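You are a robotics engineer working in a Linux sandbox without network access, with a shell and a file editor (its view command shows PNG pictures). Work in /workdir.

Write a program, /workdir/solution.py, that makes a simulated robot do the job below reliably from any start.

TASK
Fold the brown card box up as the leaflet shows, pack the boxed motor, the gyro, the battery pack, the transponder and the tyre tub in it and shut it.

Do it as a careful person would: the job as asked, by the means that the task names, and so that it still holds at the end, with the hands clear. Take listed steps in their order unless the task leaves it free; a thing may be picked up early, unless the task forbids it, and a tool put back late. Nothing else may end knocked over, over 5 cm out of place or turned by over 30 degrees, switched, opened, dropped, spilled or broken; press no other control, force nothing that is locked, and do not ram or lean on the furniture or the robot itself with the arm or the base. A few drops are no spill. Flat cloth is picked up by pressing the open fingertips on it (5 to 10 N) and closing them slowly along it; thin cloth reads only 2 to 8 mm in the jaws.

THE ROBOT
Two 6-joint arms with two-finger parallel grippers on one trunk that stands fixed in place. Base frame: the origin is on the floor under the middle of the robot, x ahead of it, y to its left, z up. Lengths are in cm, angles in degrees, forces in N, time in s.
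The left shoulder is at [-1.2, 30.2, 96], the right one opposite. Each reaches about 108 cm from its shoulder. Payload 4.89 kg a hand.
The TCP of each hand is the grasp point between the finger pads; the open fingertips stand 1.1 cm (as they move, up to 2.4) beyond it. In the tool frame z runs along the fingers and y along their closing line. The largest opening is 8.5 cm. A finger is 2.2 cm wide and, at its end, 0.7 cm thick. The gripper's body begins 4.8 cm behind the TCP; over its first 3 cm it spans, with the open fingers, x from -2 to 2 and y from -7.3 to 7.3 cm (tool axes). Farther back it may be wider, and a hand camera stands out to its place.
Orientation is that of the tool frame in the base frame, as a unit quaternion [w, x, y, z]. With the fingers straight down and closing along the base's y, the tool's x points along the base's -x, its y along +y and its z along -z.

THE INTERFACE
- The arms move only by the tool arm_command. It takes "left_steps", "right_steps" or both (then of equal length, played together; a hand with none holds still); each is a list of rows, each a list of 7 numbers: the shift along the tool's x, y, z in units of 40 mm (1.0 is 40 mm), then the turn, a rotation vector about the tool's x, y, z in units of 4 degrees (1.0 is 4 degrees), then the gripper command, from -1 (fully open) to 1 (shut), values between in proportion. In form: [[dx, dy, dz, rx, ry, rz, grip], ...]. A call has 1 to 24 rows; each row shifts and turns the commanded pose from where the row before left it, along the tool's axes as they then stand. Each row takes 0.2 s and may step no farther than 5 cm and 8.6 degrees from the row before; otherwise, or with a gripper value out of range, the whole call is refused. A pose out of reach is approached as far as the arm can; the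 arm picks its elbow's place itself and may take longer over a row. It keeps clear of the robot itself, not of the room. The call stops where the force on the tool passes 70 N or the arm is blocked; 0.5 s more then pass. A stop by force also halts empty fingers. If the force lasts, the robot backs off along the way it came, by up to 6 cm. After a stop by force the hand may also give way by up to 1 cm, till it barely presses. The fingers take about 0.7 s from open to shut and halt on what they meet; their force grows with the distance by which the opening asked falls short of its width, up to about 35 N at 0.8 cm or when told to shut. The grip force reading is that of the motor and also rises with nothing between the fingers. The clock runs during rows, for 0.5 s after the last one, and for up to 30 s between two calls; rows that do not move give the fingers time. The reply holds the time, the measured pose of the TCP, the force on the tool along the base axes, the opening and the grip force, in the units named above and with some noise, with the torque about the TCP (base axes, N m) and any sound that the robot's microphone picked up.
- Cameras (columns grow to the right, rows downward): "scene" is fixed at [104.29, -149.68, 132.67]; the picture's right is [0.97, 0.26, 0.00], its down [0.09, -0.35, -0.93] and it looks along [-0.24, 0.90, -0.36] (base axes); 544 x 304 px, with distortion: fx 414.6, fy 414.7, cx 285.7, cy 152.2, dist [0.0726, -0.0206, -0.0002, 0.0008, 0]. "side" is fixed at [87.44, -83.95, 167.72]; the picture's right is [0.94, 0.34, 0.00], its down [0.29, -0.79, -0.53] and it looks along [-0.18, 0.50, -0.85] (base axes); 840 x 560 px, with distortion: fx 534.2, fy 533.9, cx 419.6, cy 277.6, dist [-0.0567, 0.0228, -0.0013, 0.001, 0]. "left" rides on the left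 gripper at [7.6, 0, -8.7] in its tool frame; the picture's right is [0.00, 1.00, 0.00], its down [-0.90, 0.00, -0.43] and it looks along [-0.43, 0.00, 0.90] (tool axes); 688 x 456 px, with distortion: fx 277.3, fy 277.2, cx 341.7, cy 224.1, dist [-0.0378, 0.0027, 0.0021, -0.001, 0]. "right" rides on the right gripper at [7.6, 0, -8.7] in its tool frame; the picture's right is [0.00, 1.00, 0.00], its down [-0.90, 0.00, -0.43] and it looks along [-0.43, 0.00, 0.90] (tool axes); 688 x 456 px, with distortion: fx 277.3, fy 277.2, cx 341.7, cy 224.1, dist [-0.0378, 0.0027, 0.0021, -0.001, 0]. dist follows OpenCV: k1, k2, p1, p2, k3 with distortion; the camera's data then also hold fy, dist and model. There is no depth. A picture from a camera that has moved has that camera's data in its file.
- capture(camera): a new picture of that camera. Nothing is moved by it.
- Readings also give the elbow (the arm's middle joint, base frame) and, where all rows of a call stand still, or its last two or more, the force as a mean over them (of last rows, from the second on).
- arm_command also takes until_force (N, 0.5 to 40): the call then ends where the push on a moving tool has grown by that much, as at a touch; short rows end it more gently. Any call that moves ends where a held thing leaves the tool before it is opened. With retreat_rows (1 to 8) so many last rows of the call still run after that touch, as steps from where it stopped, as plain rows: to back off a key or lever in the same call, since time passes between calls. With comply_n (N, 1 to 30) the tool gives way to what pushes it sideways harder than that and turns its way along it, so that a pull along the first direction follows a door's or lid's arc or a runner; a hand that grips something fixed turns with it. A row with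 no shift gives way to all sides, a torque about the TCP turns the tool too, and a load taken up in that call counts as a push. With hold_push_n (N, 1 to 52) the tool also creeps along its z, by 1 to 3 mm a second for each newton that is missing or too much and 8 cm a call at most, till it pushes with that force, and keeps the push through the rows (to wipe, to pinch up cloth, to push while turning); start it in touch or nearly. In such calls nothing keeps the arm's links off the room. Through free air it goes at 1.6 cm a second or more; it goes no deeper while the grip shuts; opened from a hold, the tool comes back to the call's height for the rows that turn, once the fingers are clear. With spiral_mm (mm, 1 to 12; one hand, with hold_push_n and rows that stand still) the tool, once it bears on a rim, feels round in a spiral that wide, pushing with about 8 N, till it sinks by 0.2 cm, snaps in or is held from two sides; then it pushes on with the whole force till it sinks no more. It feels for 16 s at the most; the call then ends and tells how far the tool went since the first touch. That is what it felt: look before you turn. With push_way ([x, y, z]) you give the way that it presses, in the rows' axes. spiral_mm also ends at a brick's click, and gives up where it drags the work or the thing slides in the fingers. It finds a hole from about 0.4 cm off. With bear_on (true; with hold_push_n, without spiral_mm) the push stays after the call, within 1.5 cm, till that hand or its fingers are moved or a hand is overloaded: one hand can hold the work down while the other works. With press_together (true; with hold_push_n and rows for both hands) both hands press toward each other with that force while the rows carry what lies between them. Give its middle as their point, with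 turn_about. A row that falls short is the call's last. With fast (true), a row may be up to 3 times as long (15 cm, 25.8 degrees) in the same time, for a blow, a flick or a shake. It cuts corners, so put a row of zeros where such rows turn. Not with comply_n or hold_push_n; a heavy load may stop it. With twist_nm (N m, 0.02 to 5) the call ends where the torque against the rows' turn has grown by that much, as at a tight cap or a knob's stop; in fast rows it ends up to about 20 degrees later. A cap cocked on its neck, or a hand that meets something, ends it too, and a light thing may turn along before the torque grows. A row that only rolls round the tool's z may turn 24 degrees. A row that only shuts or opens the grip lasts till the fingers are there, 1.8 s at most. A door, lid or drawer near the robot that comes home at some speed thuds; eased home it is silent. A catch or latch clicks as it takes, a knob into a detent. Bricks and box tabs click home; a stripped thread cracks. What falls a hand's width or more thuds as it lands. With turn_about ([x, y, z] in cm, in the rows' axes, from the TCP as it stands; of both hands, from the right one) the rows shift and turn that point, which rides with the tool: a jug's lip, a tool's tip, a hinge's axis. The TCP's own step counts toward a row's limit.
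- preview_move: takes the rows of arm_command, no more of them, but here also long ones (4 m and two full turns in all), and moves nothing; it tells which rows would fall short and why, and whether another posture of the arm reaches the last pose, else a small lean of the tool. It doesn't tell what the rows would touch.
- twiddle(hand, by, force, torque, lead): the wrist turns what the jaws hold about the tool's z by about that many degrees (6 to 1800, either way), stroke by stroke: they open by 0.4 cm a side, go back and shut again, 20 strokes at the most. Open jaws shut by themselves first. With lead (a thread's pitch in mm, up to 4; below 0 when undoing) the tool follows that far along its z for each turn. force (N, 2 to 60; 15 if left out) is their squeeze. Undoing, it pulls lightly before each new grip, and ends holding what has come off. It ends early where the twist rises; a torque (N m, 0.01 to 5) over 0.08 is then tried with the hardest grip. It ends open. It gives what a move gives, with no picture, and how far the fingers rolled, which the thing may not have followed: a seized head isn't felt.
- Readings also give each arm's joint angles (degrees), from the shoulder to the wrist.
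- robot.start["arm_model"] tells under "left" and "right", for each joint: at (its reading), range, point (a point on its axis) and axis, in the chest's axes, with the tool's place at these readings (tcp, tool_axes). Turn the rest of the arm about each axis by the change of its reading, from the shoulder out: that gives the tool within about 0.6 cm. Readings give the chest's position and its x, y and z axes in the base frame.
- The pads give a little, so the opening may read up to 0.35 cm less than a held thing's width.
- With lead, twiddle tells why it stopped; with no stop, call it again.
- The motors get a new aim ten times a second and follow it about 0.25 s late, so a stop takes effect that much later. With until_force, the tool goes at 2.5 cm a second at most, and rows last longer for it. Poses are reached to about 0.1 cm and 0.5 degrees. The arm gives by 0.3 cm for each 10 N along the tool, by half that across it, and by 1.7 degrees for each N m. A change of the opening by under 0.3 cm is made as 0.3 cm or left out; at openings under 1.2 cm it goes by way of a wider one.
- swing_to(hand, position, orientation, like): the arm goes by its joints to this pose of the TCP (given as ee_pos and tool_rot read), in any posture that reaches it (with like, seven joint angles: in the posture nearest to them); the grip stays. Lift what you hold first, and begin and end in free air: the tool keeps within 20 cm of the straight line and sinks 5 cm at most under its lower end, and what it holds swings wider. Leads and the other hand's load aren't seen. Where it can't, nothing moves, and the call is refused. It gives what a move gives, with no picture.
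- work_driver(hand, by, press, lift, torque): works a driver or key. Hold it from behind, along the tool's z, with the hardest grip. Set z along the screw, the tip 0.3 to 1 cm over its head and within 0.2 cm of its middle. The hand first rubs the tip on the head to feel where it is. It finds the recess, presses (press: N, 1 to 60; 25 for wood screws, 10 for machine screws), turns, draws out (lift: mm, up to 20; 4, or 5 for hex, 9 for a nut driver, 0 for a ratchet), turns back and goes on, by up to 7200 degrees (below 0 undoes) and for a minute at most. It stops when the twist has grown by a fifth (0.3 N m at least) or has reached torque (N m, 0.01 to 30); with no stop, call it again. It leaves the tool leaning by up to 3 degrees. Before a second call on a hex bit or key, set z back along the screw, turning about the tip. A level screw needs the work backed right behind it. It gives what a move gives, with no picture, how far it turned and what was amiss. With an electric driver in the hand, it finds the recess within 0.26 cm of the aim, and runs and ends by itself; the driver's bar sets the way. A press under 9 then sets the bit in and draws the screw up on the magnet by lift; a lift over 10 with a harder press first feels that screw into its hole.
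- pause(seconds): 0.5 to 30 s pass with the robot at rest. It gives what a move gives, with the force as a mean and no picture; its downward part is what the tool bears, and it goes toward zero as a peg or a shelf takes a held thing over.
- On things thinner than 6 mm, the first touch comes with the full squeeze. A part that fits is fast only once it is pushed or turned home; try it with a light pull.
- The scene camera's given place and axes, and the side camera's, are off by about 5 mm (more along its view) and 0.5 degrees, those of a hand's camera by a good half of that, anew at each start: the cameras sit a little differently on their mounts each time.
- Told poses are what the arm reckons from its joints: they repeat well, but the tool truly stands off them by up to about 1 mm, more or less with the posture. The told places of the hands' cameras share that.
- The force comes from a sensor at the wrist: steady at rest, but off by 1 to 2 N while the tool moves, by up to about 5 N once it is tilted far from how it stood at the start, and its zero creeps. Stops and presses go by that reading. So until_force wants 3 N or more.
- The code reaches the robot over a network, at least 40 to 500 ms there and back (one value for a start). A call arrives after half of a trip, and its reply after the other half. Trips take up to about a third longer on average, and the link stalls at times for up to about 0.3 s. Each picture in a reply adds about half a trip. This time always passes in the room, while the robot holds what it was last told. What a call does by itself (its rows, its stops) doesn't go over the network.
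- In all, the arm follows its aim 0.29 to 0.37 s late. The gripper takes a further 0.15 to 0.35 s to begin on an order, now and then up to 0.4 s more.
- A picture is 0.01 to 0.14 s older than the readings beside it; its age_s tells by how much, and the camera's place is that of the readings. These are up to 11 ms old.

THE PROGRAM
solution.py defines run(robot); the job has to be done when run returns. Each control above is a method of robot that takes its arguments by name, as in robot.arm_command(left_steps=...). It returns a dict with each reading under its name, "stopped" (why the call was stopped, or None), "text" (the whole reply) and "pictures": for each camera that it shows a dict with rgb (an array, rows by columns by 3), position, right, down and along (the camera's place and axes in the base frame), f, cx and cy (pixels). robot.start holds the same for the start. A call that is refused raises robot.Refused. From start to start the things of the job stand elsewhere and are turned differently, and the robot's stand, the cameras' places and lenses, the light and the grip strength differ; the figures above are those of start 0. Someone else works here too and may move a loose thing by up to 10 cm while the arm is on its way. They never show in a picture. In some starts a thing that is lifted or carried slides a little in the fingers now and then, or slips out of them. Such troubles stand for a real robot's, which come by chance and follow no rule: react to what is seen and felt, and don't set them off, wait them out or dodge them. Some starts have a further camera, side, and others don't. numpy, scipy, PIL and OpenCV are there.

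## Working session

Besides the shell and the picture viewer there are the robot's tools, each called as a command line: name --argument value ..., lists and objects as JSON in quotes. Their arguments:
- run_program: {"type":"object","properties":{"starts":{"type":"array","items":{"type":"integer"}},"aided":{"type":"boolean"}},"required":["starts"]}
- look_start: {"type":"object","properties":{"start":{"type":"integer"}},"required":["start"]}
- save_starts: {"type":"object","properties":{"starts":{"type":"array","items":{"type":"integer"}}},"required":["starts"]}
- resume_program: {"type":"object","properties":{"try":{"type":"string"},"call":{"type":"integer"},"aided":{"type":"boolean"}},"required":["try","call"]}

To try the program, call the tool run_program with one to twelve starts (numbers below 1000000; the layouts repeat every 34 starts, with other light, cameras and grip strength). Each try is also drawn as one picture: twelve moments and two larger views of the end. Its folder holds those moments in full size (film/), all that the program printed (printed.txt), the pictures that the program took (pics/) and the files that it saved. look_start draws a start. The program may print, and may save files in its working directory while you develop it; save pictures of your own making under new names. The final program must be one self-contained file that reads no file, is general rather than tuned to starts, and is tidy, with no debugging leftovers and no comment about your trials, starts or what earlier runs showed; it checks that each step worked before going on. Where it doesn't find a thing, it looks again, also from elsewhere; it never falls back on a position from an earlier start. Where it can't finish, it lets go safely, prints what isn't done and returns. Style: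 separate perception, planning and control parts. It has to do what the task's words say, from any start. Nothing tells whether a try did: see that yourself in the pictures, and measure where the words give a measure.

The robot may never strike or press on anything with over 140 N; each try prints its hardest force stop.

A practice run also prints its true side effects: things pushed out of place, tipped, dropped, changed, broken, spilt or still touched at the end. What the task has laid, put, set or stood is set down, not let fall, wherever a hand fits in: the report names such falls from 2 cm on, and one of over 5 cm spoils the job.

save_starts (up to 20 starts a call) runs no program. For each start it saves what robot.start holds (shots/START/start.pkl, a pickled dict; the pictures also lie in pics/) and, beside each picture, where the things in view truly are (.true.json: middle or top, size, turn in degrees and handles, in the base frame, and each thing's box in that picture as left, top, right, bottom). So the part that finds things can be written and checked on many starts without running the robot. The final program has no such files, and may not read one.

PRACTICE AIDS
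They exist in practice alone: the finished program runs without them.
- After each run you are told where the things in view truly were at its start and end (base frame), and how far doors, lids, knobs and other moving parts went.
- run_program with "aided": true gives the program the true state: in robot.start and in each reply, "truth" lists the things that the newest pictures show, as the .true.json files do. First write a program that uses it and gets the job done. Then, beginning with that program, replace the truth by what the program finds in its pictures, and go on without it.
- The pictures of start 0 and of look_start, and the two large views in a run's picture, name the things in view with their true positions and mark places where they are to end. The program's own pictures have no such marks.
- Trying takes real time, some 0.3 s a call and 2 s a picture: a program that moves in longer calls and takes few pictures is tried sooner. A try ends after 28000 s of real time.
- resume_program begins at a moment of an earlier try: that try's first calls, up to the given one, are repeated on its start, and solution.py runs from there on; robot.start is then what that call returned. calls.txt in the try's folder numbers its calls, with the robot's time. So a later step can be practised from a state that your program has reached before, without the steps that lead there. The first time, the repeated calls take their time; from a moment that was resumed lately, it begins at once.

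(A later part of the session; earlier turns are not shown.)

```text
truly, at the end (base frame, cm): brown card box middle [66.2, -26.0, 74.1], turned 46.0 degrees; boxed motor middle [66.9, -28.5, 75.5], turned 135.0 degrees; brown card box inside top [66.1, -25.9, 74.3], turned 46.0 degrees; gyro middle [67.0, -20.8, 75.3], turned -45.0 degrees; battery pack middle [62.5, -24.1, 75.5], turned 136.0 degrees; transponder middle [71.0, -25.1, 75.3], turned 136.0 degrees; tyre tub middle [61.6, -29.7, 75.4], turned -148.0 degrees; brown card box lid middle [65.7, -25.5, 79.0], turned to 94.0 degrees (shut 90.0, open 0.0); brown card box right back ear middle [65.8, -16.2, 76.7], turned to 89.5 degrees (shut 90.0, open 0.0); brown card box right lid wing middle [72.2, -19.2, 77.1], turned to 95.7 degrees (shut 90.0, open 0.0); brown card box back wall middle [60.8, -20.8, 76.7], turned to 87.7 degrees (shut 90.0, open 0.0); brown card box wall top middle [71.4, -30.9, 79.3], turned to 87.5 degrees (shut 90.0, open 0.0); brown card box right side middle [72.9, -19.0, 76.7], turned to 89.7 degrees (shut 90.0, open 0.0); brown card box lid flap middle [70.8, -30.4, 76.7], turned to 85.0 degrees (shut 90.0, open 0.0); brown card box right front ear middle [76.0, -26.0, 76.7], turned to 89.6 degrees (shut 90.0, open 0.0); brown card box inner wall middle [71.1, -30.7, 76.8], turned to 92.3 degrees (shut 90.0, open 0.0)
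truly, parts that move: brown card box lid flap turns from 90 (shut) to 0 (open) degrees: 0 at the start, 0 to 93.9 on the way, 85 at the end; brown card box right lid wing turns from 90 (shut) to 0 (open) degrees: 0 at the start, 0 to 167.3 on the way, 95.7 at the end; brown card box left side turns from 90 (shut) to 0 (open) degrees: 0 at the start, -0.2 to 148.7 on the way, 89.6 at the end; brown card box left back ear turns from 90 (shut) to 0 (open) degrees: 0 at the start, -44.7 to 163.4 on the way, 89.5 at the end; brown card box lid turns from 90 (shut) to 0 (open) degrees: 0 at the start, -0.6 to 94 on the way, 94 at the end; brown card box left front ear turns from 90 (shut) to 0 (open) degrees: -0 at the start, -44.8 to 165.2 on the way, 89.6 at the end; brown card box left lid wing turns from 90 (shut) to 0 (open) degrees: 0 at the start, -0.2 to 169.2 on the way, 96.2 at the end; brown card box right back ear turns from 90 (shut) to 0 (open) degrees: 0 at the start, -34.5 to 165.1 on the way, 89.5 at the end
[424] Mishap: the part slipped out of the fingers.
[503] The box is folded, packed and shut.

start 606: the program ran to its end; ended at 1827 s after 628 calls; force stops 0; side effects: none; picture: runs/103_start606/film.png
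truly, at the start (base frame, cm): brown card box middle [76.0, 32.9, 74.1], turned 85.0 degrees; boxed motor middle [104.8, 23.6, 75.2], turned 146.0 degrees; brown card box inside top [75.8, 32.9, 74.3], turned 85.0 degrees; gyro middle [107.4, 55.2, 75.0], turned -15.0 degrees; battery pack middle [102.9, 31.3, 75.2], turned 45.0 degrees; transponder middle [45.1, 21.5, 75.0], turned 47.0 degrees; tyre tub middle [39.0, 39.7, 75.1], turned 80.0 degrees; brown card box lid flap middle [47.7, 35.2, 74.1], turned to 0.0 degrees (shut 90.0, open 0.0); brown card box right lid wing middle [57.2, 45.6, 74.1], turned to 0.0 degrees (shut 90.0, open 0.0); brown card box lid middle [56.6, 34.5, 74.1], turned to 0.0 degrees (shut 90.0, open 0.0); brown card box left lid wing middle [55.4, 23.4, 74.1], turned to 0.0 degrees (shut 90.0, open 0.0); card box leaflet middle [70.0, 57.1, 88.5], turned 0.0 degrees; brown card box left back ear middle [65.1, 21.5, 74.1], turned to 0.0 degrees (shut 90.0, open 0.0); brown card box back wall middle [66.1, 33.7, 74.1], turned to -0.0 degrees (shut 90.0, open 0.0); brown card box right back ear middle [67.1, 45.9, 74.1], turned to 0.0 degrees (shut 90.0, open 0.0); brown card box left side middle [75.0, 20.7, 74.1], turned to 0.0 degrees (shut 90.0, open 0.0)
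truly, at the end (base frame, cm): brown card box middle [71.4, 28.5, 74.1], turned 117.0 degrees; boxed motor middle [69.0, 25.8, 75.5], turned -152.0 degrees; brown card box inside top [71.3, 28.5, 74.3], turned 117.0 degrees; gyro middle [72.0, 33.2, 75.3], turned 27.0 degrees; battery pack middle [66.7, 30.6, 75.5], turned 28.0 degrees; transponder middle [74.6, 28.7, 75.3], turned 28.0 degrees; tyre tub middle [73.8, 23.2, 75.4], turned 68.0 degrees; brown card box left lid wing middle [75.2, 20.3, 77.2], turned to 96.2 degrees (shut 90.0, open 0.0); brown card box left side middle [75.9, 19.9, 76.7], turned to 89.6 degrees (shut 90.0, open 0.0); brown card box left back ear middle [68.3, 19.2, 76.7], turned to 89.4 degrees (shut 90.0, open 0.0); brown card box left front ear middle [80.8, 25.8, 76.7], turned to 89.6 degrees (shut 90.0, open 0.0); brown card box lid middle [70.8, 28.2, 79.1], turned to 93.7 degrees (shut 90.0, open 0.0); brown card box wall top middle [77.8, 31.8, 79.2], turned to 90.7 degrees (shut 90.0, open 0.0); brown card box right lid wing middle [66.9, 36.4, 77.2], turned to 95.2 degrees (shut 90.0, open 0.0); brown card box right side middle [67.0, 37.1, 76.7], turned to 89.6 degrees (shut 90.0, open 0.0); brown card box back wall middle [64.8, 25.1, 76.7], turned to 87.6 degrees (shut 90.0, open 0.0)
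truly, parts that move: brown card box lid flap turns from 90 (shut) to 0 (open) degrees: 0 at the start, 0 to 94.9 on the way, 85.3 at the end; brown card box right lid wing turns from 90 (shut) to 0 (open) degrees: 0 at the start, 0 to 164.8 on the way, 95.2 at the end; brown card box lid turns from 90 (shut) to 0 (open) degrees: 0 at the start, -0.5 to 93.7 on the way, 93.7 at the end; brown card box left lid wing turns from 90 (shut) to 0 (open) degrees: 0 at the start, 0 to 168.6 on the way, 96.2 at the end; brown card box left back ear turns from 90 (shut) to 0 (open) degrees: 0 at the start, -34.1 to 164.5 on the way, 89.4 at the end; brown card box back wall turns from 90 (shut) to 0 (open) degrees: -0 at the start, -0.2 to 90.5 on the way, 87.6 at the end; brown card box right back ear turns from 90 (shut) to 0 (open) degrees: 0 at the start, -36.6 to 162.8 on the way, 89.5 at the end; brown card box left side turns from 90 (shut) to 0 (open) degrees: 0 at the start, 0 to 146.8 on the way, 89.6 at the end
[63] Mishap: the fingers did not close on the tyre tub.
[502] Mishap: the gyro is not in sight.
[628] The box is folded, packed and shut.

start 607: the program ran to its end; ended at 1381 s after 514 calls; force stops 0; side effects: none; picture: runs/103_start607/film.png
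truly, at the start (base frame, cm): brown card box middle [76.5, -31.1, 74.1], turned 48.0 degrees; boxed motor middle [101.5, -39.0, 75.2], turned -139.0 degrees; brown card box inside top [76.4, -31.0, 74.3], turned 48.0 degrees; gyro middle [100.3, -54.5, 75.0], turned 46.0 degrees; battery pack middle [110.6, -32.0, 75.2], turned 53.0 degrees; transponder middle [62.2, 0.2, 75.0], turned 40.0 degrees; tyre tub middle [46.1, -10.0, 75.1], turned -94.0 degrees; brown card box left back ear middle [61.0, -33.6, 74.1], turned to 0.0 degrees (shut 90.0, open 0.0); brown card box left lid wing middle [54.4, -26.3, 74.1], turned to 0.0 degrees (shut 90.0, open 0.0); brown card box left side middle [68.4, -40.2, 74.1], turned to 0.0 degrees (shut 90.0, open 0.0); brown card box lid flap middle [55.3, -12.2, 74.1], turned to 0.0 degrees (shut 90.0, open 0.0); brown card box lid middle [62.0, -18.2, 74.1], turned to 0.0 degrees (shut 90.0, open 0.0); brown card box back wall middle [69.1, -24.5, 74.1], turned to -0.0 degrees (shut 90.0, open 0.0); brown card box right lid wing middle [69.2, -9.7, 74.1], turned to 0.0 degrees (shut 90.0, open 0.0); brown card box left front ear middle [75.8, -46.9, 74.1], turned to -0.0 degrees (shut 90.0, open 0.0); card box leaflet middle [89.8, -9.1, 88.5], turned -45.0 degrees
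truly, at the end (base frame, cm): brown card box middle [69.5, -28.7, 74.1], turned 47.0 degrees; boxed motor middle [74.0, -27.3, 75.5], turned 137.0 degrees; brown card box inside top [69.4, -28.6, 74.3], turned 47.0 degrees; gyro middle [66.2, -27.3, 75.3], turned 137.0 degrees; battery pack middle [70.6, -31.3, 75.5], turned -43.0 degrees; transponder middle [69.8, -23.3, 75.3], turned -43.0 degrees; tyre tub middle [65.2, -32.7, 75.4], turned -96.0 degrees; brown card box lid middle [69.0, -28.2, 79.0], turned to 94.0 degrees (shut 90.0, open 0.0); brown card box left lid wing middle [63.0, -34.9, 77.1], turned to 96.2 degrees (shut 90.0, open 0.0); brown card box wall top middle [74.7, -33.5, 79.3], turned to 89.1 degrees (shut 90.0, open 0.0); brown card box left side middle [62.9, -35.7, 76.7], turned to 89.6 degrees (shut 90.0, open 0.0); brown card box left back ear middle [59.7, -28.8, 76.7], turned to 89.5 degrees (shut 90.0, open 0.0); brown card box back wall middle [64.1, -23.5, 76.7], turned to 87.9 degrees (shut 90.0, open 0.0); brown card box left front ear middle [70.1, -38.4, 76.7], turned to 89.6 degrees (shut 90.0, open 0.0); brown card box lid flap middle [74.1, -33.0, 76.7], turned to 84.5 degrees (shut 90.0, open 0.0); brown card box inner wall middle [74.4, -33.3, 76.8], turned to 91.2 degrees (shut 90.0, open 0.0)
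truly, parts that move: brown card box left back ear turns from 90 (shut) to 0 (open) degrees: 0 at the start, -43.9 to 164 on the way, 89.5 at the end; brown card box left lid wing turns from 90 (shut) to 0 (open) degrees: 0 at the start, -0.1 to 168.8 on the way, 96.2 at the end; brown card box left side turns from 90 (shut) to 0 (open) degrees: 0 at the start, -0.1 to 148.5 on the way, 89.6 at the end; brown card box lid flap turns from 90 (shut) to 0 (open) degrees: 0 at the start, 0 to 95.4 on the way, 84.5 at the end; brown card box lid turns from 90 (shut) to 0 (open) degrees: 0 at the start, -0.6 to 94 on the way, 94 at the end; brown card box back wall turns from 90 (shut) to 0 (open) degrees: -0 at the start, -0.2 to 90.6 on the way, 87.9 at the end; brown card box right lid wing turns from 90 (shut) to 0 (open) degrees: 0 at the start, 0 to 167.5 on the way, 95.8 at the end; brown card box left front ear turns from 90 (shut) to 0 (open) degrees: -0 at the start, -43.9 to 165.6 on the way, 89.6 at the end
[14] Mishap: the fingers did not close on the tyre tub.
[421] Mishap: the gyro does not lie as it seemed to.
[514] The box is folded, packed and shut.

start 608: the program ran to its end; ended at 2027 s after 687 calls; force stops 0; side effects: none; picture: runs/103_start608/film.png
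truly, at the start (base frame, cm): brown card box middle [78.6, -33.9, 74.1], turned 34.0 degrees; boxed motor middle [91.7, -56.9, 75.2], turned -30.0 degrees; brown card box inside top [78.5, -33.7, 74.3], turned 34.0 degrees; gyro middle [107.0, -37.6, 75.0], turned -141.0 degrees; battery pack middle [96.3, -51.5, 75.2], turned -159.0 degrees; transponder middle [38.2, -2.9, 75.0], turned -4.0 degrees; tyre tub middle [52.9, -12.6, 75.1], turned -11.0 degrees; brown card box lid flap middle [62.7, -10.3, 74.1], turned to 0.0 degrees (shut 90.0, open 0.0); brown card box lid middle [67.7, -17.8, 74.1], turned to 0.0 degrees (shut 90.0, open 0.0); brown card box right lid wing middle [76.8, -11.3, 74.1], turned to 0.0 degrees (shut 90.0, open 0.0); brown card box left side middle [68.5, -40.7, 74.1], turned to 0.0 degrees (shut 90.0, open 0.0); brown card box left back ear middle [62.9, -32.5, 74.1], turned to 0.0 degrees (shut 90.0, open 0.0); brown card box left lid wing middle [58.3, -23.8, 74.1], turned to 0.0 degrees (shut 90.0, open 0.0); card box leaflet middle [89.8, -9.1, 88.5], turned -45.0 degrees; brown card box left front ear middle [74.1, -49.0, 74.1], turned to -0.0 degrees (shut 90.0, open 0.0); brown card box back wall middle [73.0, -25.6, 74.1], turned to -0.0 degrees (shut 90.0, open 0.0)
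truly, at the end (base frame, cm): brown card box middle [70.6, -30.4, 74.1], turned 43.0 degrees; boxed motor middle [75.7, -29.7, 75.5], turned -47.0 degrees; brown card box inside top [70.5, -30.2, 74.3], turned 43.0 degrees; gyro middle [67.6, -29.1, 75.3], turned -47.0 degrees; battery pack middle [71.3, -25.2, 75.5], turned 133.0 degrees; transponder middle [71.5, -32.9, 75.3], turned -47.0 degrees; tyre tub middle [66.0, -33.9, 75.4], turned -27.0 degrees; brown card box lid middle [70.1, -29.8, 79.1], turned to 93.7 degrees (shut 90.0, open 0.0); brown card box right lid wing middle [76.9, -23.9, 77.1], turned to 95.7 degrees (shut 90.0, open 0.0); brown card box wall top middle [75.4, -35.6, 79.3], turned to 80.8 degrees (shut 90.0, open 0.0); brown card box right side middle [77.7, -23.8, 76.7], turned to 89.5 degrees (shut 90.0, open 0.0); brown card box right back ear middle [70.7, -20.5, 76.7], turned to 89.8 degrees (shut 90.0, open 0.0); brown card box back wall middle [65.5, -24.9, 76.7], turned to 87.7 degrees (shut 90.0, open 0.0); brown card box right front ear middle [80.4, -30.9, 76.7], turned to 89.6 degrees (shut 90.0, open 0.0); brown card box lid flap middle [74.9, -34.9, 76.8], turned to 86.1 degrees (shut 90.0, open 0.0); brown card box inner wall middle [75.2, -35.3, 76.8], turned to 98.3 degrees (shut 90.0, open 0.0)
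truly, parts that move: brown card box lid flap turns from 90 (shut) to 0 (open) degrees: 0 at the start, 0 to 93.9 on the way, 86.1 at the end; brown card box lid turns from 90 (shut) to 0 (open) degrees: 0 at the start, -0.6 to 93.7 on the way, 93.7 at the end; brown card box right lid wing turns from 90 (shut) to 0 (open) degrees: 0 at the start, 0 to 166.6 on the way, 95.7 at the end; brown card box left side turns from 90 (shut) to 0 (open) degrees: 0 at the start, -0.2 to 149.1 on the way, 89.5 at the end; brown card box left back ear turns from 90 (shut) to 0 (open) degrees: 0 at the start, -45.5 to 164.2 on the way, 89.8 at the end; brown card box left lid wing turns from 90 (shut) to 0 (open) degrees: 0 at the start, -0.1 to 167.1 on the way, 95.9 at the end; brown card box left front ear turns from 90 (shut) to 0 (open) degrees: -0 at the start, -45.5 to 164.1 on the way, 89.6 at the end; brown card box back wall turns from 90 (shut) to 0 (open) degrees: -0 at the start, -0.2 to 90.6 on the way, 87.7 at the end
[303] Mishap: the finger does not meet the card's edge.
[314] Mishap: the card has not stayed as it should on trying to fold the left wing up.
[347] Mishap: the finger does not meet the card's edge.
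[358] Mishap: the card has not stayed as it should on trying to fold the left wing up.
[400] Mishap: the card has not stayed as it should on trying to fold the left wing up.
[431] Mishap: the finger does not meet the card's edge.
[442] Mishap: the card has not stayed as it should on trying to fold the left wing up.
[598] Mishap: the gyro is not in sight.
[687] The box is folded, packed and shut.

start 609: the program ran to its end; ended at 1316 s after 486 calls; force stops 0; side effects: none; picture: runs/103_start609/film.png
truly, at the start (base frame, cm): brown card box middle [75.5, -28.7, 74.1], turned 36.0 degrees; boxed motor middle [87.1, -58.5, 75.2], turned -81.0 degrees; brown card box inside top [75.4, -28.6, 74.3], turned 36.0 degrees; gyro middle [111.0, -42.8, 75.0], turned -44.0 degrees; battery pack middle [102.0, -59.0, 75.2], turned -107.0 degrees; transponder middle [65.0, 13.4, 75.0], turned -98.0 degrees; tyre tub middle [45.1, 4.4, 75.1], turned -24.0 degrees; brown card box lid flap middle [58.9, -5.7, 74.1], turned to 0.0 degrees (shut 90.0, open 0.0); brown card box left back ear middle [59.8, -27.8, 74.1], turned to 0.0 degrees (shut 90.0, open 0.0); brown card box left side middle [65.6, -35.9, 74.1], turned to 0.0 degrees (shut 90.0, open 0.0); brown card box lid middle [64.2, -13.0, 74.1], turned to 0.0 degrees (shut 90.0, open 0.0); brown card box left lid wing middle [55.0, -19.2, 74.1], turned to 0.0 degrees (shut 90.0, open 0.0); brown card box left front ear middle [71.5, -44.0, 74.1], turned to -0.0 degrees (shut 90.0, open 0.0); brown card box right lid wing middle [73.0, -6.2, 74.1], turned to 0.0 degrees (shut 90.0, open 0.0); brown card box back wall middle [69.7, -20.6, 74.1], turned to -0.0 degrees (shut 90.0, open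 0.0); card box leaflet middle [89.8, -9.1, 88.5], turned -45.0 degrees
truly, at the end (base frame, cm): brown card box middle [71.2, -29.5, 74.1], turned 46.0 degrees; boxed motor middle [71.7, -24.2, 75.5], turned -44.0 degrees; brown card box inside top [71.0, -29.4, 74.3], turned 46.0 degrees; gyro middle [75.8, -28.2, 75.3], turned -43.0 degrees; battery pack middle [67.8, -28.2, 75.5], turned -43.0 degrees; transponder middle [72.4, -32.1, 75.3], turned -44.0 degrees; tyre tub middle [66.7, -33.5, 75.4], turned -25.0 degrees; brown card box lid middle [70.6, -29.0, 79.1], turned to 93.6 degrees (shut 90.0, open 0.0); brown card box left lid wing middle [64.6, -35.7, 77.2], turned to 96.0 degrees (shut 90.0, open 0.0); brown card box wall top middle [76.3, -34.4, 79.3], turned to 89.0 degrees (shut 90.0, open 0.0); brown card box left side middle [64.5, -36.5, 76.7], turned to 89.7 degrees (shut 90.0, open 0.0); brown card box left back ear middle [61.3, -29.5, 76.7], turned to 89.5 degrees (shut 90.0, open 0.0); brown card box back wall middle [65.7, -24.3, 76.7], turned to 87.6 degrees (shut 90.0, open 0.0); brown card box left front ear middle [71.6, -39.3, 76.7], turned to 89.6 degrees (shut 90.0, open 0.0); brown card box lid flap middle [75.7, -33.9, 76.8], turned to 85.3 degrees (shut 90.0, open 0.0); brown card box inner wall middle [76.0, -34.2, 76.8], turned to 90.9 degrees (shut 90.0, open 0.0)
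truly, parts that move: brown card box lid flap turns from 90 (shut) to 0 (open) degrees: 0 at the start, 0 to 94.5 on the way, 85.3 at the end; brown card box left back ear turns from 90 (shut) to 0 (open) degrees: 0 at the start, -45.6 to 163 on the way, 89.5 at the end; brown card box left side turns from 90 (shut) to 0 (open) degrees: 0 at the start, -0.1 to 149 on the way, 89.7 at the end; brown card box lid turns from 90 (shut) to 0 (open) degrees: 0 at the start, -0.6 to 93.6 on the way, 93.6 at the end; brown card box left lid wing turns from 90 (shut) to 0 (open) degrees: 0 at the start, 0 to 167 on the way, 96 at the end; brown card box left front ear turns from 90 (shut) to 0 (open) degrees: -0 at the start, -45.6 to 165 on the way, 89.6 at the end; brown card box right lid wing turns from 90 (shut) to 0 (open) degrees: 0 at the start, 0 to 167.2 on the way, 95.8 at the end; brown card box back wall turns from 90 (shut) to 0 (open) degrees: -0 at the start, -0.2 to 90.6 on the way, 87.6 at the end
[486] The box is folded, packed and shut.

start 610: the program crashed; ended at 0 s after 0 calls; force stops 0; side effects: none; picture: runs/103_start610/film.png
truly, at the start (base frame, cm): brown card box middle [79.0, -34.7, 74.1], turned 32.0 degrees; boxed motor middle [89.4, -57.6, 75.2], turned 105.0 degrees; brown card box inside top [78.9, -34.5, 74.3], turned 32.0 degrees; gyro middle [103.1, -47.1, 75.0], turned -84.0 degrees; battery pack middle [110.8, -49.8, 75.2], turned 105.0 degrees; transponder middle [54.9, 4.8, 75.0], turned -128.0 degrees; tyre tub middle [58.4, -0.5, 75.1], turned -140.0 degrees; brown card box lid flap middle [64.0, -10.5, 74.1], turned to 0.0 degrees (shut 90.0, open 0.0); brown card box right lid wing middle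 [78.0, -12.0, 74.1], turned to 0.0 degrees (shut 90.0, open 0.0); brown card box lid middle [68.7, -18.2, 74.1], turned to 0.0 degrees (shut 90.0, open 0.0); card box leaflet middle [89.8, -9.1, 88.5], turned -45.0 degrees; brown card box left back ear middle [63.4, -32.7, 74.1], turned to 0.0 degrees (shut 90.0, open 0.0); brown card box left lid wing middle [59.1, -23.8, 74.1], turned to 0.0 degrees (shut 90.0, open 0.0); brown card box left side middle [68.6, -41.1, 74.1], turned to 0.0 degrees (shut 90.0, open 0.0); brown card box back wall middle [73.7, -26.2, 74.1], turned to -0.0 degrees (shut 90.0, open 0.0); brown card box right back ear middle [84.1, -19.8, 74.1], turned to 0.0 degrees (shut 90.0, open 0.0)
truly, at the end (base frame, cm): brown card box middle [79.0, -34.7, 74.1], turned 32.0 degrees; boxed motor middle [89.4, -57.6, 75.2], turned 105.0 degrees; brown card box inside top [78.9, -34.5, 74.3], turned 32.0 degrees; gyro middle [103.1, -47.1, 75.0], turned -84.0 degrees; battery pack middle [110.8, -49.8, 75.2], turned 105.0 degrees; transponder middle [54.9, 4.8, 75.0], turned -128.0 degrees; tyre tub middle [58.4, -0.5, 75.1], turned -140.0 degrees; brown card box lid flap middle [64.0, -10.5, 74.1], turned to 0.0 degrees (shut 90.0, open 0.0); brown card box right lid wing middle [78.0, -12.0, 74.1], turned to 0.0 degrees (shut 90.0, open 0.0); brown card box lid middle [68.7, -18.2, 74.1], turned to 0.0 degrees (shut 90.0, open 0.0); card box leaflet middle [89.8, -9.1, 88.5], turned -45.0 degrees; brown card box left back ear middle [63.4, -32.7, 74.1], turned to 0.0 degrees (shut 90.0, open 0.0); brown card box left lid wing middle [59.1, -23.8, 74.1], turned to 0.0 degrees (shut 90.0, open 0.0); brown card box left side middle [68.6, -41.1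, 74.1], turned to 0.0 degrees (shut 90.0, open 0.0); brown card box back wall middle [73.7, -26.2, 74.1], turned to -0.0 degrees (shut 90.0, open 0.0); brown card box right back ear middle [84.1, -19.8, 74.1], turned to 0.0 degrees (shut 90.0, open 0.0)
truly, parts that move: brown card box lid flap turns from 90 (shut) to 0 (open) degrees: 0 at the start, 0 to 0 on the way, 0 at the end; brown card box right lid wing turns from 90 (shut) to 0 (open) degrees: 0 at the start, 0 to 0 on the way, 0 at the end; brown card box lid turns from 90 (shut) to 0 (open) degrees: 0 at the start, 0 to 0 on the way, 0 at the end; brown card box left back ear turns from 90 (shut) to 0 (open) degrees: 0 at the start, 0 to 0 on the way, 0 at the end; brown card box left lid wing turns from 90 (shut) to 0 (open) degrees: 0 at the start, 0 to 0 on the way, 0 at the end; brown card box left side turns from 90 (shut) to 0 (open) degrees: 0 at the start, 0 to 0 on the way, 0 at the end; brown card box back wall turns from 90 (shut) to 0 (open) degrees: -0 at the start, -0 to -0 on the way, -0 at the end; brown card box right back ear turns from 90 (shut) to 0 (open) degrees: 0 at the start, 0 to 0 on the way, 0 at the end
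Traceback (most recent call last):
  File "solution.py", line 2722, in run
    try: _run(robot)
         ~~~~^^^^^^^
  File "solution.py", line 2638, in run
    job.do_all()
    ~~~~~~~~~~^^
  File "solution.py", line 2334, in do_all
    self.persist(self.settle_in)
    ~~~~~~~~~~~~^^^^^^^^^^^^^^^^
  File "solution.py", line 2353, in persist
    self.survey()
    ~~~~~~~~~~~^^
  File "solution.py", line 2664, in g
    try: r=f(*a,**k)
           ~^^^^^^^^
  File "solution.py", line 2385, in survey
    box = box or find_box(pictures, self.room, self.box)
                 ~~~~~~~~^^^^^^^^^^^^^^^^^^^^^^^^^^^^^^^
  File "solution.py", line 870, in find_box
    place = best_place(start, dots[::2] - middle, scores, (21, 21, 70) if last else (42, 18, 180), (3, 3, 10))
  File "solution.py", line 672, in best_place
    if found.max() > best[0]:
       ^^^^^^^^^
AttributeError: 'int' object has no attribute 'max'

start 611: the program ran to its end; ended at 1382 s after 477 calls; force stops 0; side effects: none; picture: runs/103_start611/film.png
truly, at the start (base frame, cm): brown card box middle [76.3, -32.4, 74.1], turned 66.0 degrees; boxed motor middle [89.8, -58.8, 75.2], turned -60.0 degrees; brown card box inside top [76.2, -32.3, 74.3], turned 66.0 degrees; gyro middle [105.5, -42.9, 75.0], turned 43.0 degrees; battery pack middle [111.1, -51.5, 75.2], turned -173.0 degrees; transponder middle [66.3, 5.6, 75.0], turned 25.0 degrees; tyre tub middle [47.7, -7.3, 75.1], turned 32.0 degrees; brown card box left lid wing middle [53.7, -34.3, 74.1], turned to 0.0 degrees (shut 90.0, open 0.0); brown card box right lid wing middle [63.0, -14.0, 74.1], turned to 0.0 degrees (shut 90.0, open 0.0); brown card box left back ear middle [62.2, -39.4, 74.1], turned to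 0.0 degrees (shut 90.0, open 0.0); brown card box lid flap middle [50.5, -20.6, 74.1], turned to 0.0 degrees (shut 90.0, open 0.0); brown card box lid middle [58.6, -24.3, 74.1], turned to -0.0 degrees (shut 90.0, open 0.0); brown card box right back ear middle [72.3, -17.1, 74.1], turned to 0.0 degrees (shut 90.0, open 0.0); brown card box back wall middle [67.2, -28.2, 74.1], turned to -0.0 degrees (shut 90.0, open 0.0); brown card box left side middle [71.3, -43.5, 74.1], turned to 0.0 degrees (shut 90.0, open 0.0); card box leaflet middle [89.8, -9.1, 88.5], turned -45.0 degrees
truly, at the end (base frame, cm): brown card box middle [70.0, -28.6, 74.1], turned 50.0 degrees; boxed motor middle [74.7, -26.9, 75.5], turned -40.0 degrees; brown card box inside top [69.8, -28.5, 74.3], turned 50.0 degrees; gyro middle [71.0, -30.6, 75.3], turned -40.0 degrees; battery pack middle [67.1, -27.5, 75.5], turned -40.0 degrees; transponder middle [69.8, -22.7, 75.3], turned -40.0 degrees; tyre tub middle [65.8, -32.6, 75.4], turned 23.0 degrees; brown card box lid middle [69.4, -28.1, 78.9], turned to 94.7 degrees (shut 90.0, open 0.0); brown card box wall top middle [75.4, -33.1, 79.3], turned to 89.4 degrees (shut 90.0, open 0.0); brown card box left lid wing middle [63.8, -35.2, 77.0], turned to 94.9 degrees (shut 90.0, open 0.0); brown card box left side middle [63.8, -36.0, 76.7], turned to 89.7 degrees (shut 90.0, open 0.0); brown card box left front ear middle [71.1, -38.3, 76.7], turned to 89.6 degrees (shut 90.0, open 0.0); brown card box left back ear middle [60.2, -29.3, 76.7], turned to 89.5 degrees (shut 90.0, open 0.0); brown card box inner wall middle [75.2, -32.9, 76.7], turned to 91.1 degrees (shut 90.0, open 0.0); brown card box lid flap middle [74.8, -32.6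, 76.5], turned to 83.5 degrees (shut 90.0, open 0.0); brown card box front wall middle [75.7, -33.4, 76.7], turned to 89.5 degrees (shut 90.0, open 0.0)
truly, parts that move: brown card box left lid wing turns from 90 (shut) to 0 (open) degrees: 0 at the start, 0 to 165 on the way, 94.9 at the end; brown card box right lid wing turns from 90 (shut) to 0 (open) degrees: 0 at the start, 0 to 167.6 on the way, 96.2 at the end; brown card box left back ear turns from 90 (shut) to 0 (open) degrees: 0 at the start, -37.9 to 163.8 on the way, 89.5 at the end; brown card box lid flap turns from 90 (shut) to 0 (open) degrees: 0 at the start, 0 to 95 on the way, 83.5 at the end; brown card box lid turns from 90 (shut) to 0 (open) degrees: -0 at the start, -0.6 to 94.7 on the way, 94.7 at the end; brown card box right back ear turns from 90 (shut) to 0 (open) degrees: 0 at the start, -33.4 to 166.6 on the way, 89.7 at the end; brown card box back wall turns from 90 (shut) to 0 (open) degrees: -0 at the start, -0.2 to 90.6 on the way, 87.8 at the end; brown card box left side turns from 90 (shut) to 0 (open) degrees: 0 at the start, -0.1 to 146.7 on the way, 89.7 at the end
[477] The box is folded, packed and shut.
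```

```bash
cd /workdir; cat runs/103_start610/log.txt | head -5; cat dev/ld.py
```

```text
[0 0s] Traceback (most recent call last):
  File "solution.py", line 2722, in run
    try: _run(robot)
         ~~~~^^^^^^^
  File "solution.py", line 2638, in run
import sys,types,pickle,time,glob,json,os
os.environ.setdefault('OMP_NUM_THREADS','1')
sys.path.insert(0,'/workdir/dev')
import numpy as np, cv2
from vis import truth,loadpic
m=types.ModuleType('sol'); sys.modules['sol']=m
exec(compile('\n\n'.join(open(f).read() for f in sorted(glob.glob('/workdir/src/*.py'))),'/workdir/tmp/all.py','exec'),m.__dict__)
open('/workdir/tmp/all.py','w').write('\n\n'.join(open(f).read() for f in sorted(glob.glob('/workdir/src/*.py'))))
from sol import *
np.set_printoptions(precision=2,suppress=True,linewidth=200)
def startpics(s,side=False):
    d=pickle.load(open(f'/workdir/shots/{s}/start.pkl','rb'))
    return [Picture(c,p) for c,p in d['pictures'].items() if side or c!='side']
D={1:10,3:10,9:10,16:10,23:5,26:5}
def truetable(s): s%=34; return pose(74*Z,turn(Z,0 if s in(4,11,26,28) else -45))@pose([20,15+D.get(s,0),0])
def trueleaf(s):
    l=truth(s%34).get("card box leaflet")
    if not l: return truetable(s)@pose((50,34.8,0))
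    R=turn(Z,l['yaw']); c=np.array([*l['centre'][:2],74.])
    return pose(c,R)@pose((0,-7.2,0))
def trueroom(s): return Room(truetable(s),trueleaf(s))
def runpics(run,first=1,last=9999):
    out=[]
    for f in sorted(glob.glob(f'/workdir/runs/{run}/pics/[0-9][0-9][0-9]*_*.png')):
        n,c=os.path.basename(f)[:-4].split('_')[:2]
        if first<=int(n)<=last: p=Picture(c,loadpic(f)); p.n=int(n); out.append(p)
    return out
def rel(A,B):
    M=np.linalg.inv(A)@B; return np.array([M[0,3],M[1,3],bearing(M[:3,0])])
def callpics(run):
    """pictures by call number"""
    calls=[int(l.split()[0]) for l in open(f'/workdir/runs/{run}/calls.txt') if 'capture' in l]
    fs=[f for f in sorted(glob.glob(f'/workdir/runs/{run}/pics/[0-9][0-9][0-9]*_*.png'),key=lambda f:int(os.path.basename(f).split('_')[0])) if not os.path.basename(f).startswith('000')]
    return dict(zip(calls[-len(fs):],fs))
def pic(f,mounts={},warm={}):
    c=os.path.basename(f)[:-4].split('_')[1]; return Picture(c,loadpic(f),mounts.get(c,np.eye(4)),warm.get(c))
def mount(t,r): return pose(t,Rotation.from_rotvec(r,degrees=True).as_matrix())
def overlay(p,box,marks=True,room=None,col=(0,255,0)):
    im=np.uint8(p.rgb[:,:,::-1]).copy(); M=box.motions()
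    for n,pa in PANELS.items():
        for u in p.project(carry(M[n],pa.rim[0])):
            if np.isfinite(u).all(): cv2.circle(im,tuple(np.int32(u*16)),12,col,-1,cv2.LINE_AA,4)
    if marks:
        for u in m.outline_marks(p,p.cardness(room),box,5)[1]: cv2.circle(im,tuple(np.int32(u*16)),24,(0,0,255),-1,cv2.LINE_AA,4)
    return im
def sheet(ims,cols=3,s=.7,labels=None,out='/workdir/tmp/m.png'):
    ims=[cv2.resize(i,(int(688*s),int(456*s)),interpolation=cv2.INTER_AREA) for i in ims]
    for i,l in zip(ims,labels or []): cv2.putText(i,str(l),(5,18),0,.6,(255,0,255),2)
    while len(ims)%cols: ims.append(ims[0]*0)
    cv2.imwrite(out,np.vstack([np.hstack(ims[i:i+cols]) for i in range(0,len(ims),cols)]))
def folds_after(n):
    f={}
    for s in FOLDING[:n]: f.update(s.result)
    return f
```

save_starts --starts '[610]'

```text
shots/610: start.pkl, pics/000_scene.true.json, pics/000_right.true.json, pics/000_left.true.json, pics/000_side.true.json
```

```bash
cd /workdir; ls; ls src dev; wc -l src/*
```

```text
dev
log.txt
pics
runs
shots
solution.py
src
start0
tmp
dev:
_e.py
_res.py
_t.py
a.py
b.py
both.sh
dbg.py
dbg11.py
dbg28.py
e1.py
e10.py
e11.py
e12.py
e13.py
e14.py
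e15.py
e16.py
e17.py
e2.py
e20.py
e21.py
e22.py
e23.py
e3.py
e4.py
e5.py
e6.py
e7.py
e8.py
e9.py
edges.py
ef.py
fake.py
far.py
far2.py
feas.py
hook.txt
hs.py
jj.py
layouts.py
ld.py
lg.sh
mk.sh
p1.py
p2.py
pc.py
pd.py
pe.py
pf.py
pq.py
pqr.py
res.py
rs.sh
scan.py
sh.py
solution_086.py
src_087
sub.py
sw.py
sw2.py
sw3.py
sw4.py
tl.py
vis.py
w.py
xlib.py

src:
a_geometry.py
b_box.py
c_arm.py
d_perception.py
e_strokes.py
f_planning.py
f_planning_places.py
g_control.py
h_job.py
   118 src/a_geometry.py
   177 src/b_box.py
   225 src/c_arm.py
   472 src/d_perception.py
   288 src/e_strokes.py
   275 src/f_planning.py
   334 src/f_planning_places.py
   375 src/g_control.py
   363 src/h_job.py
  2627 total
```

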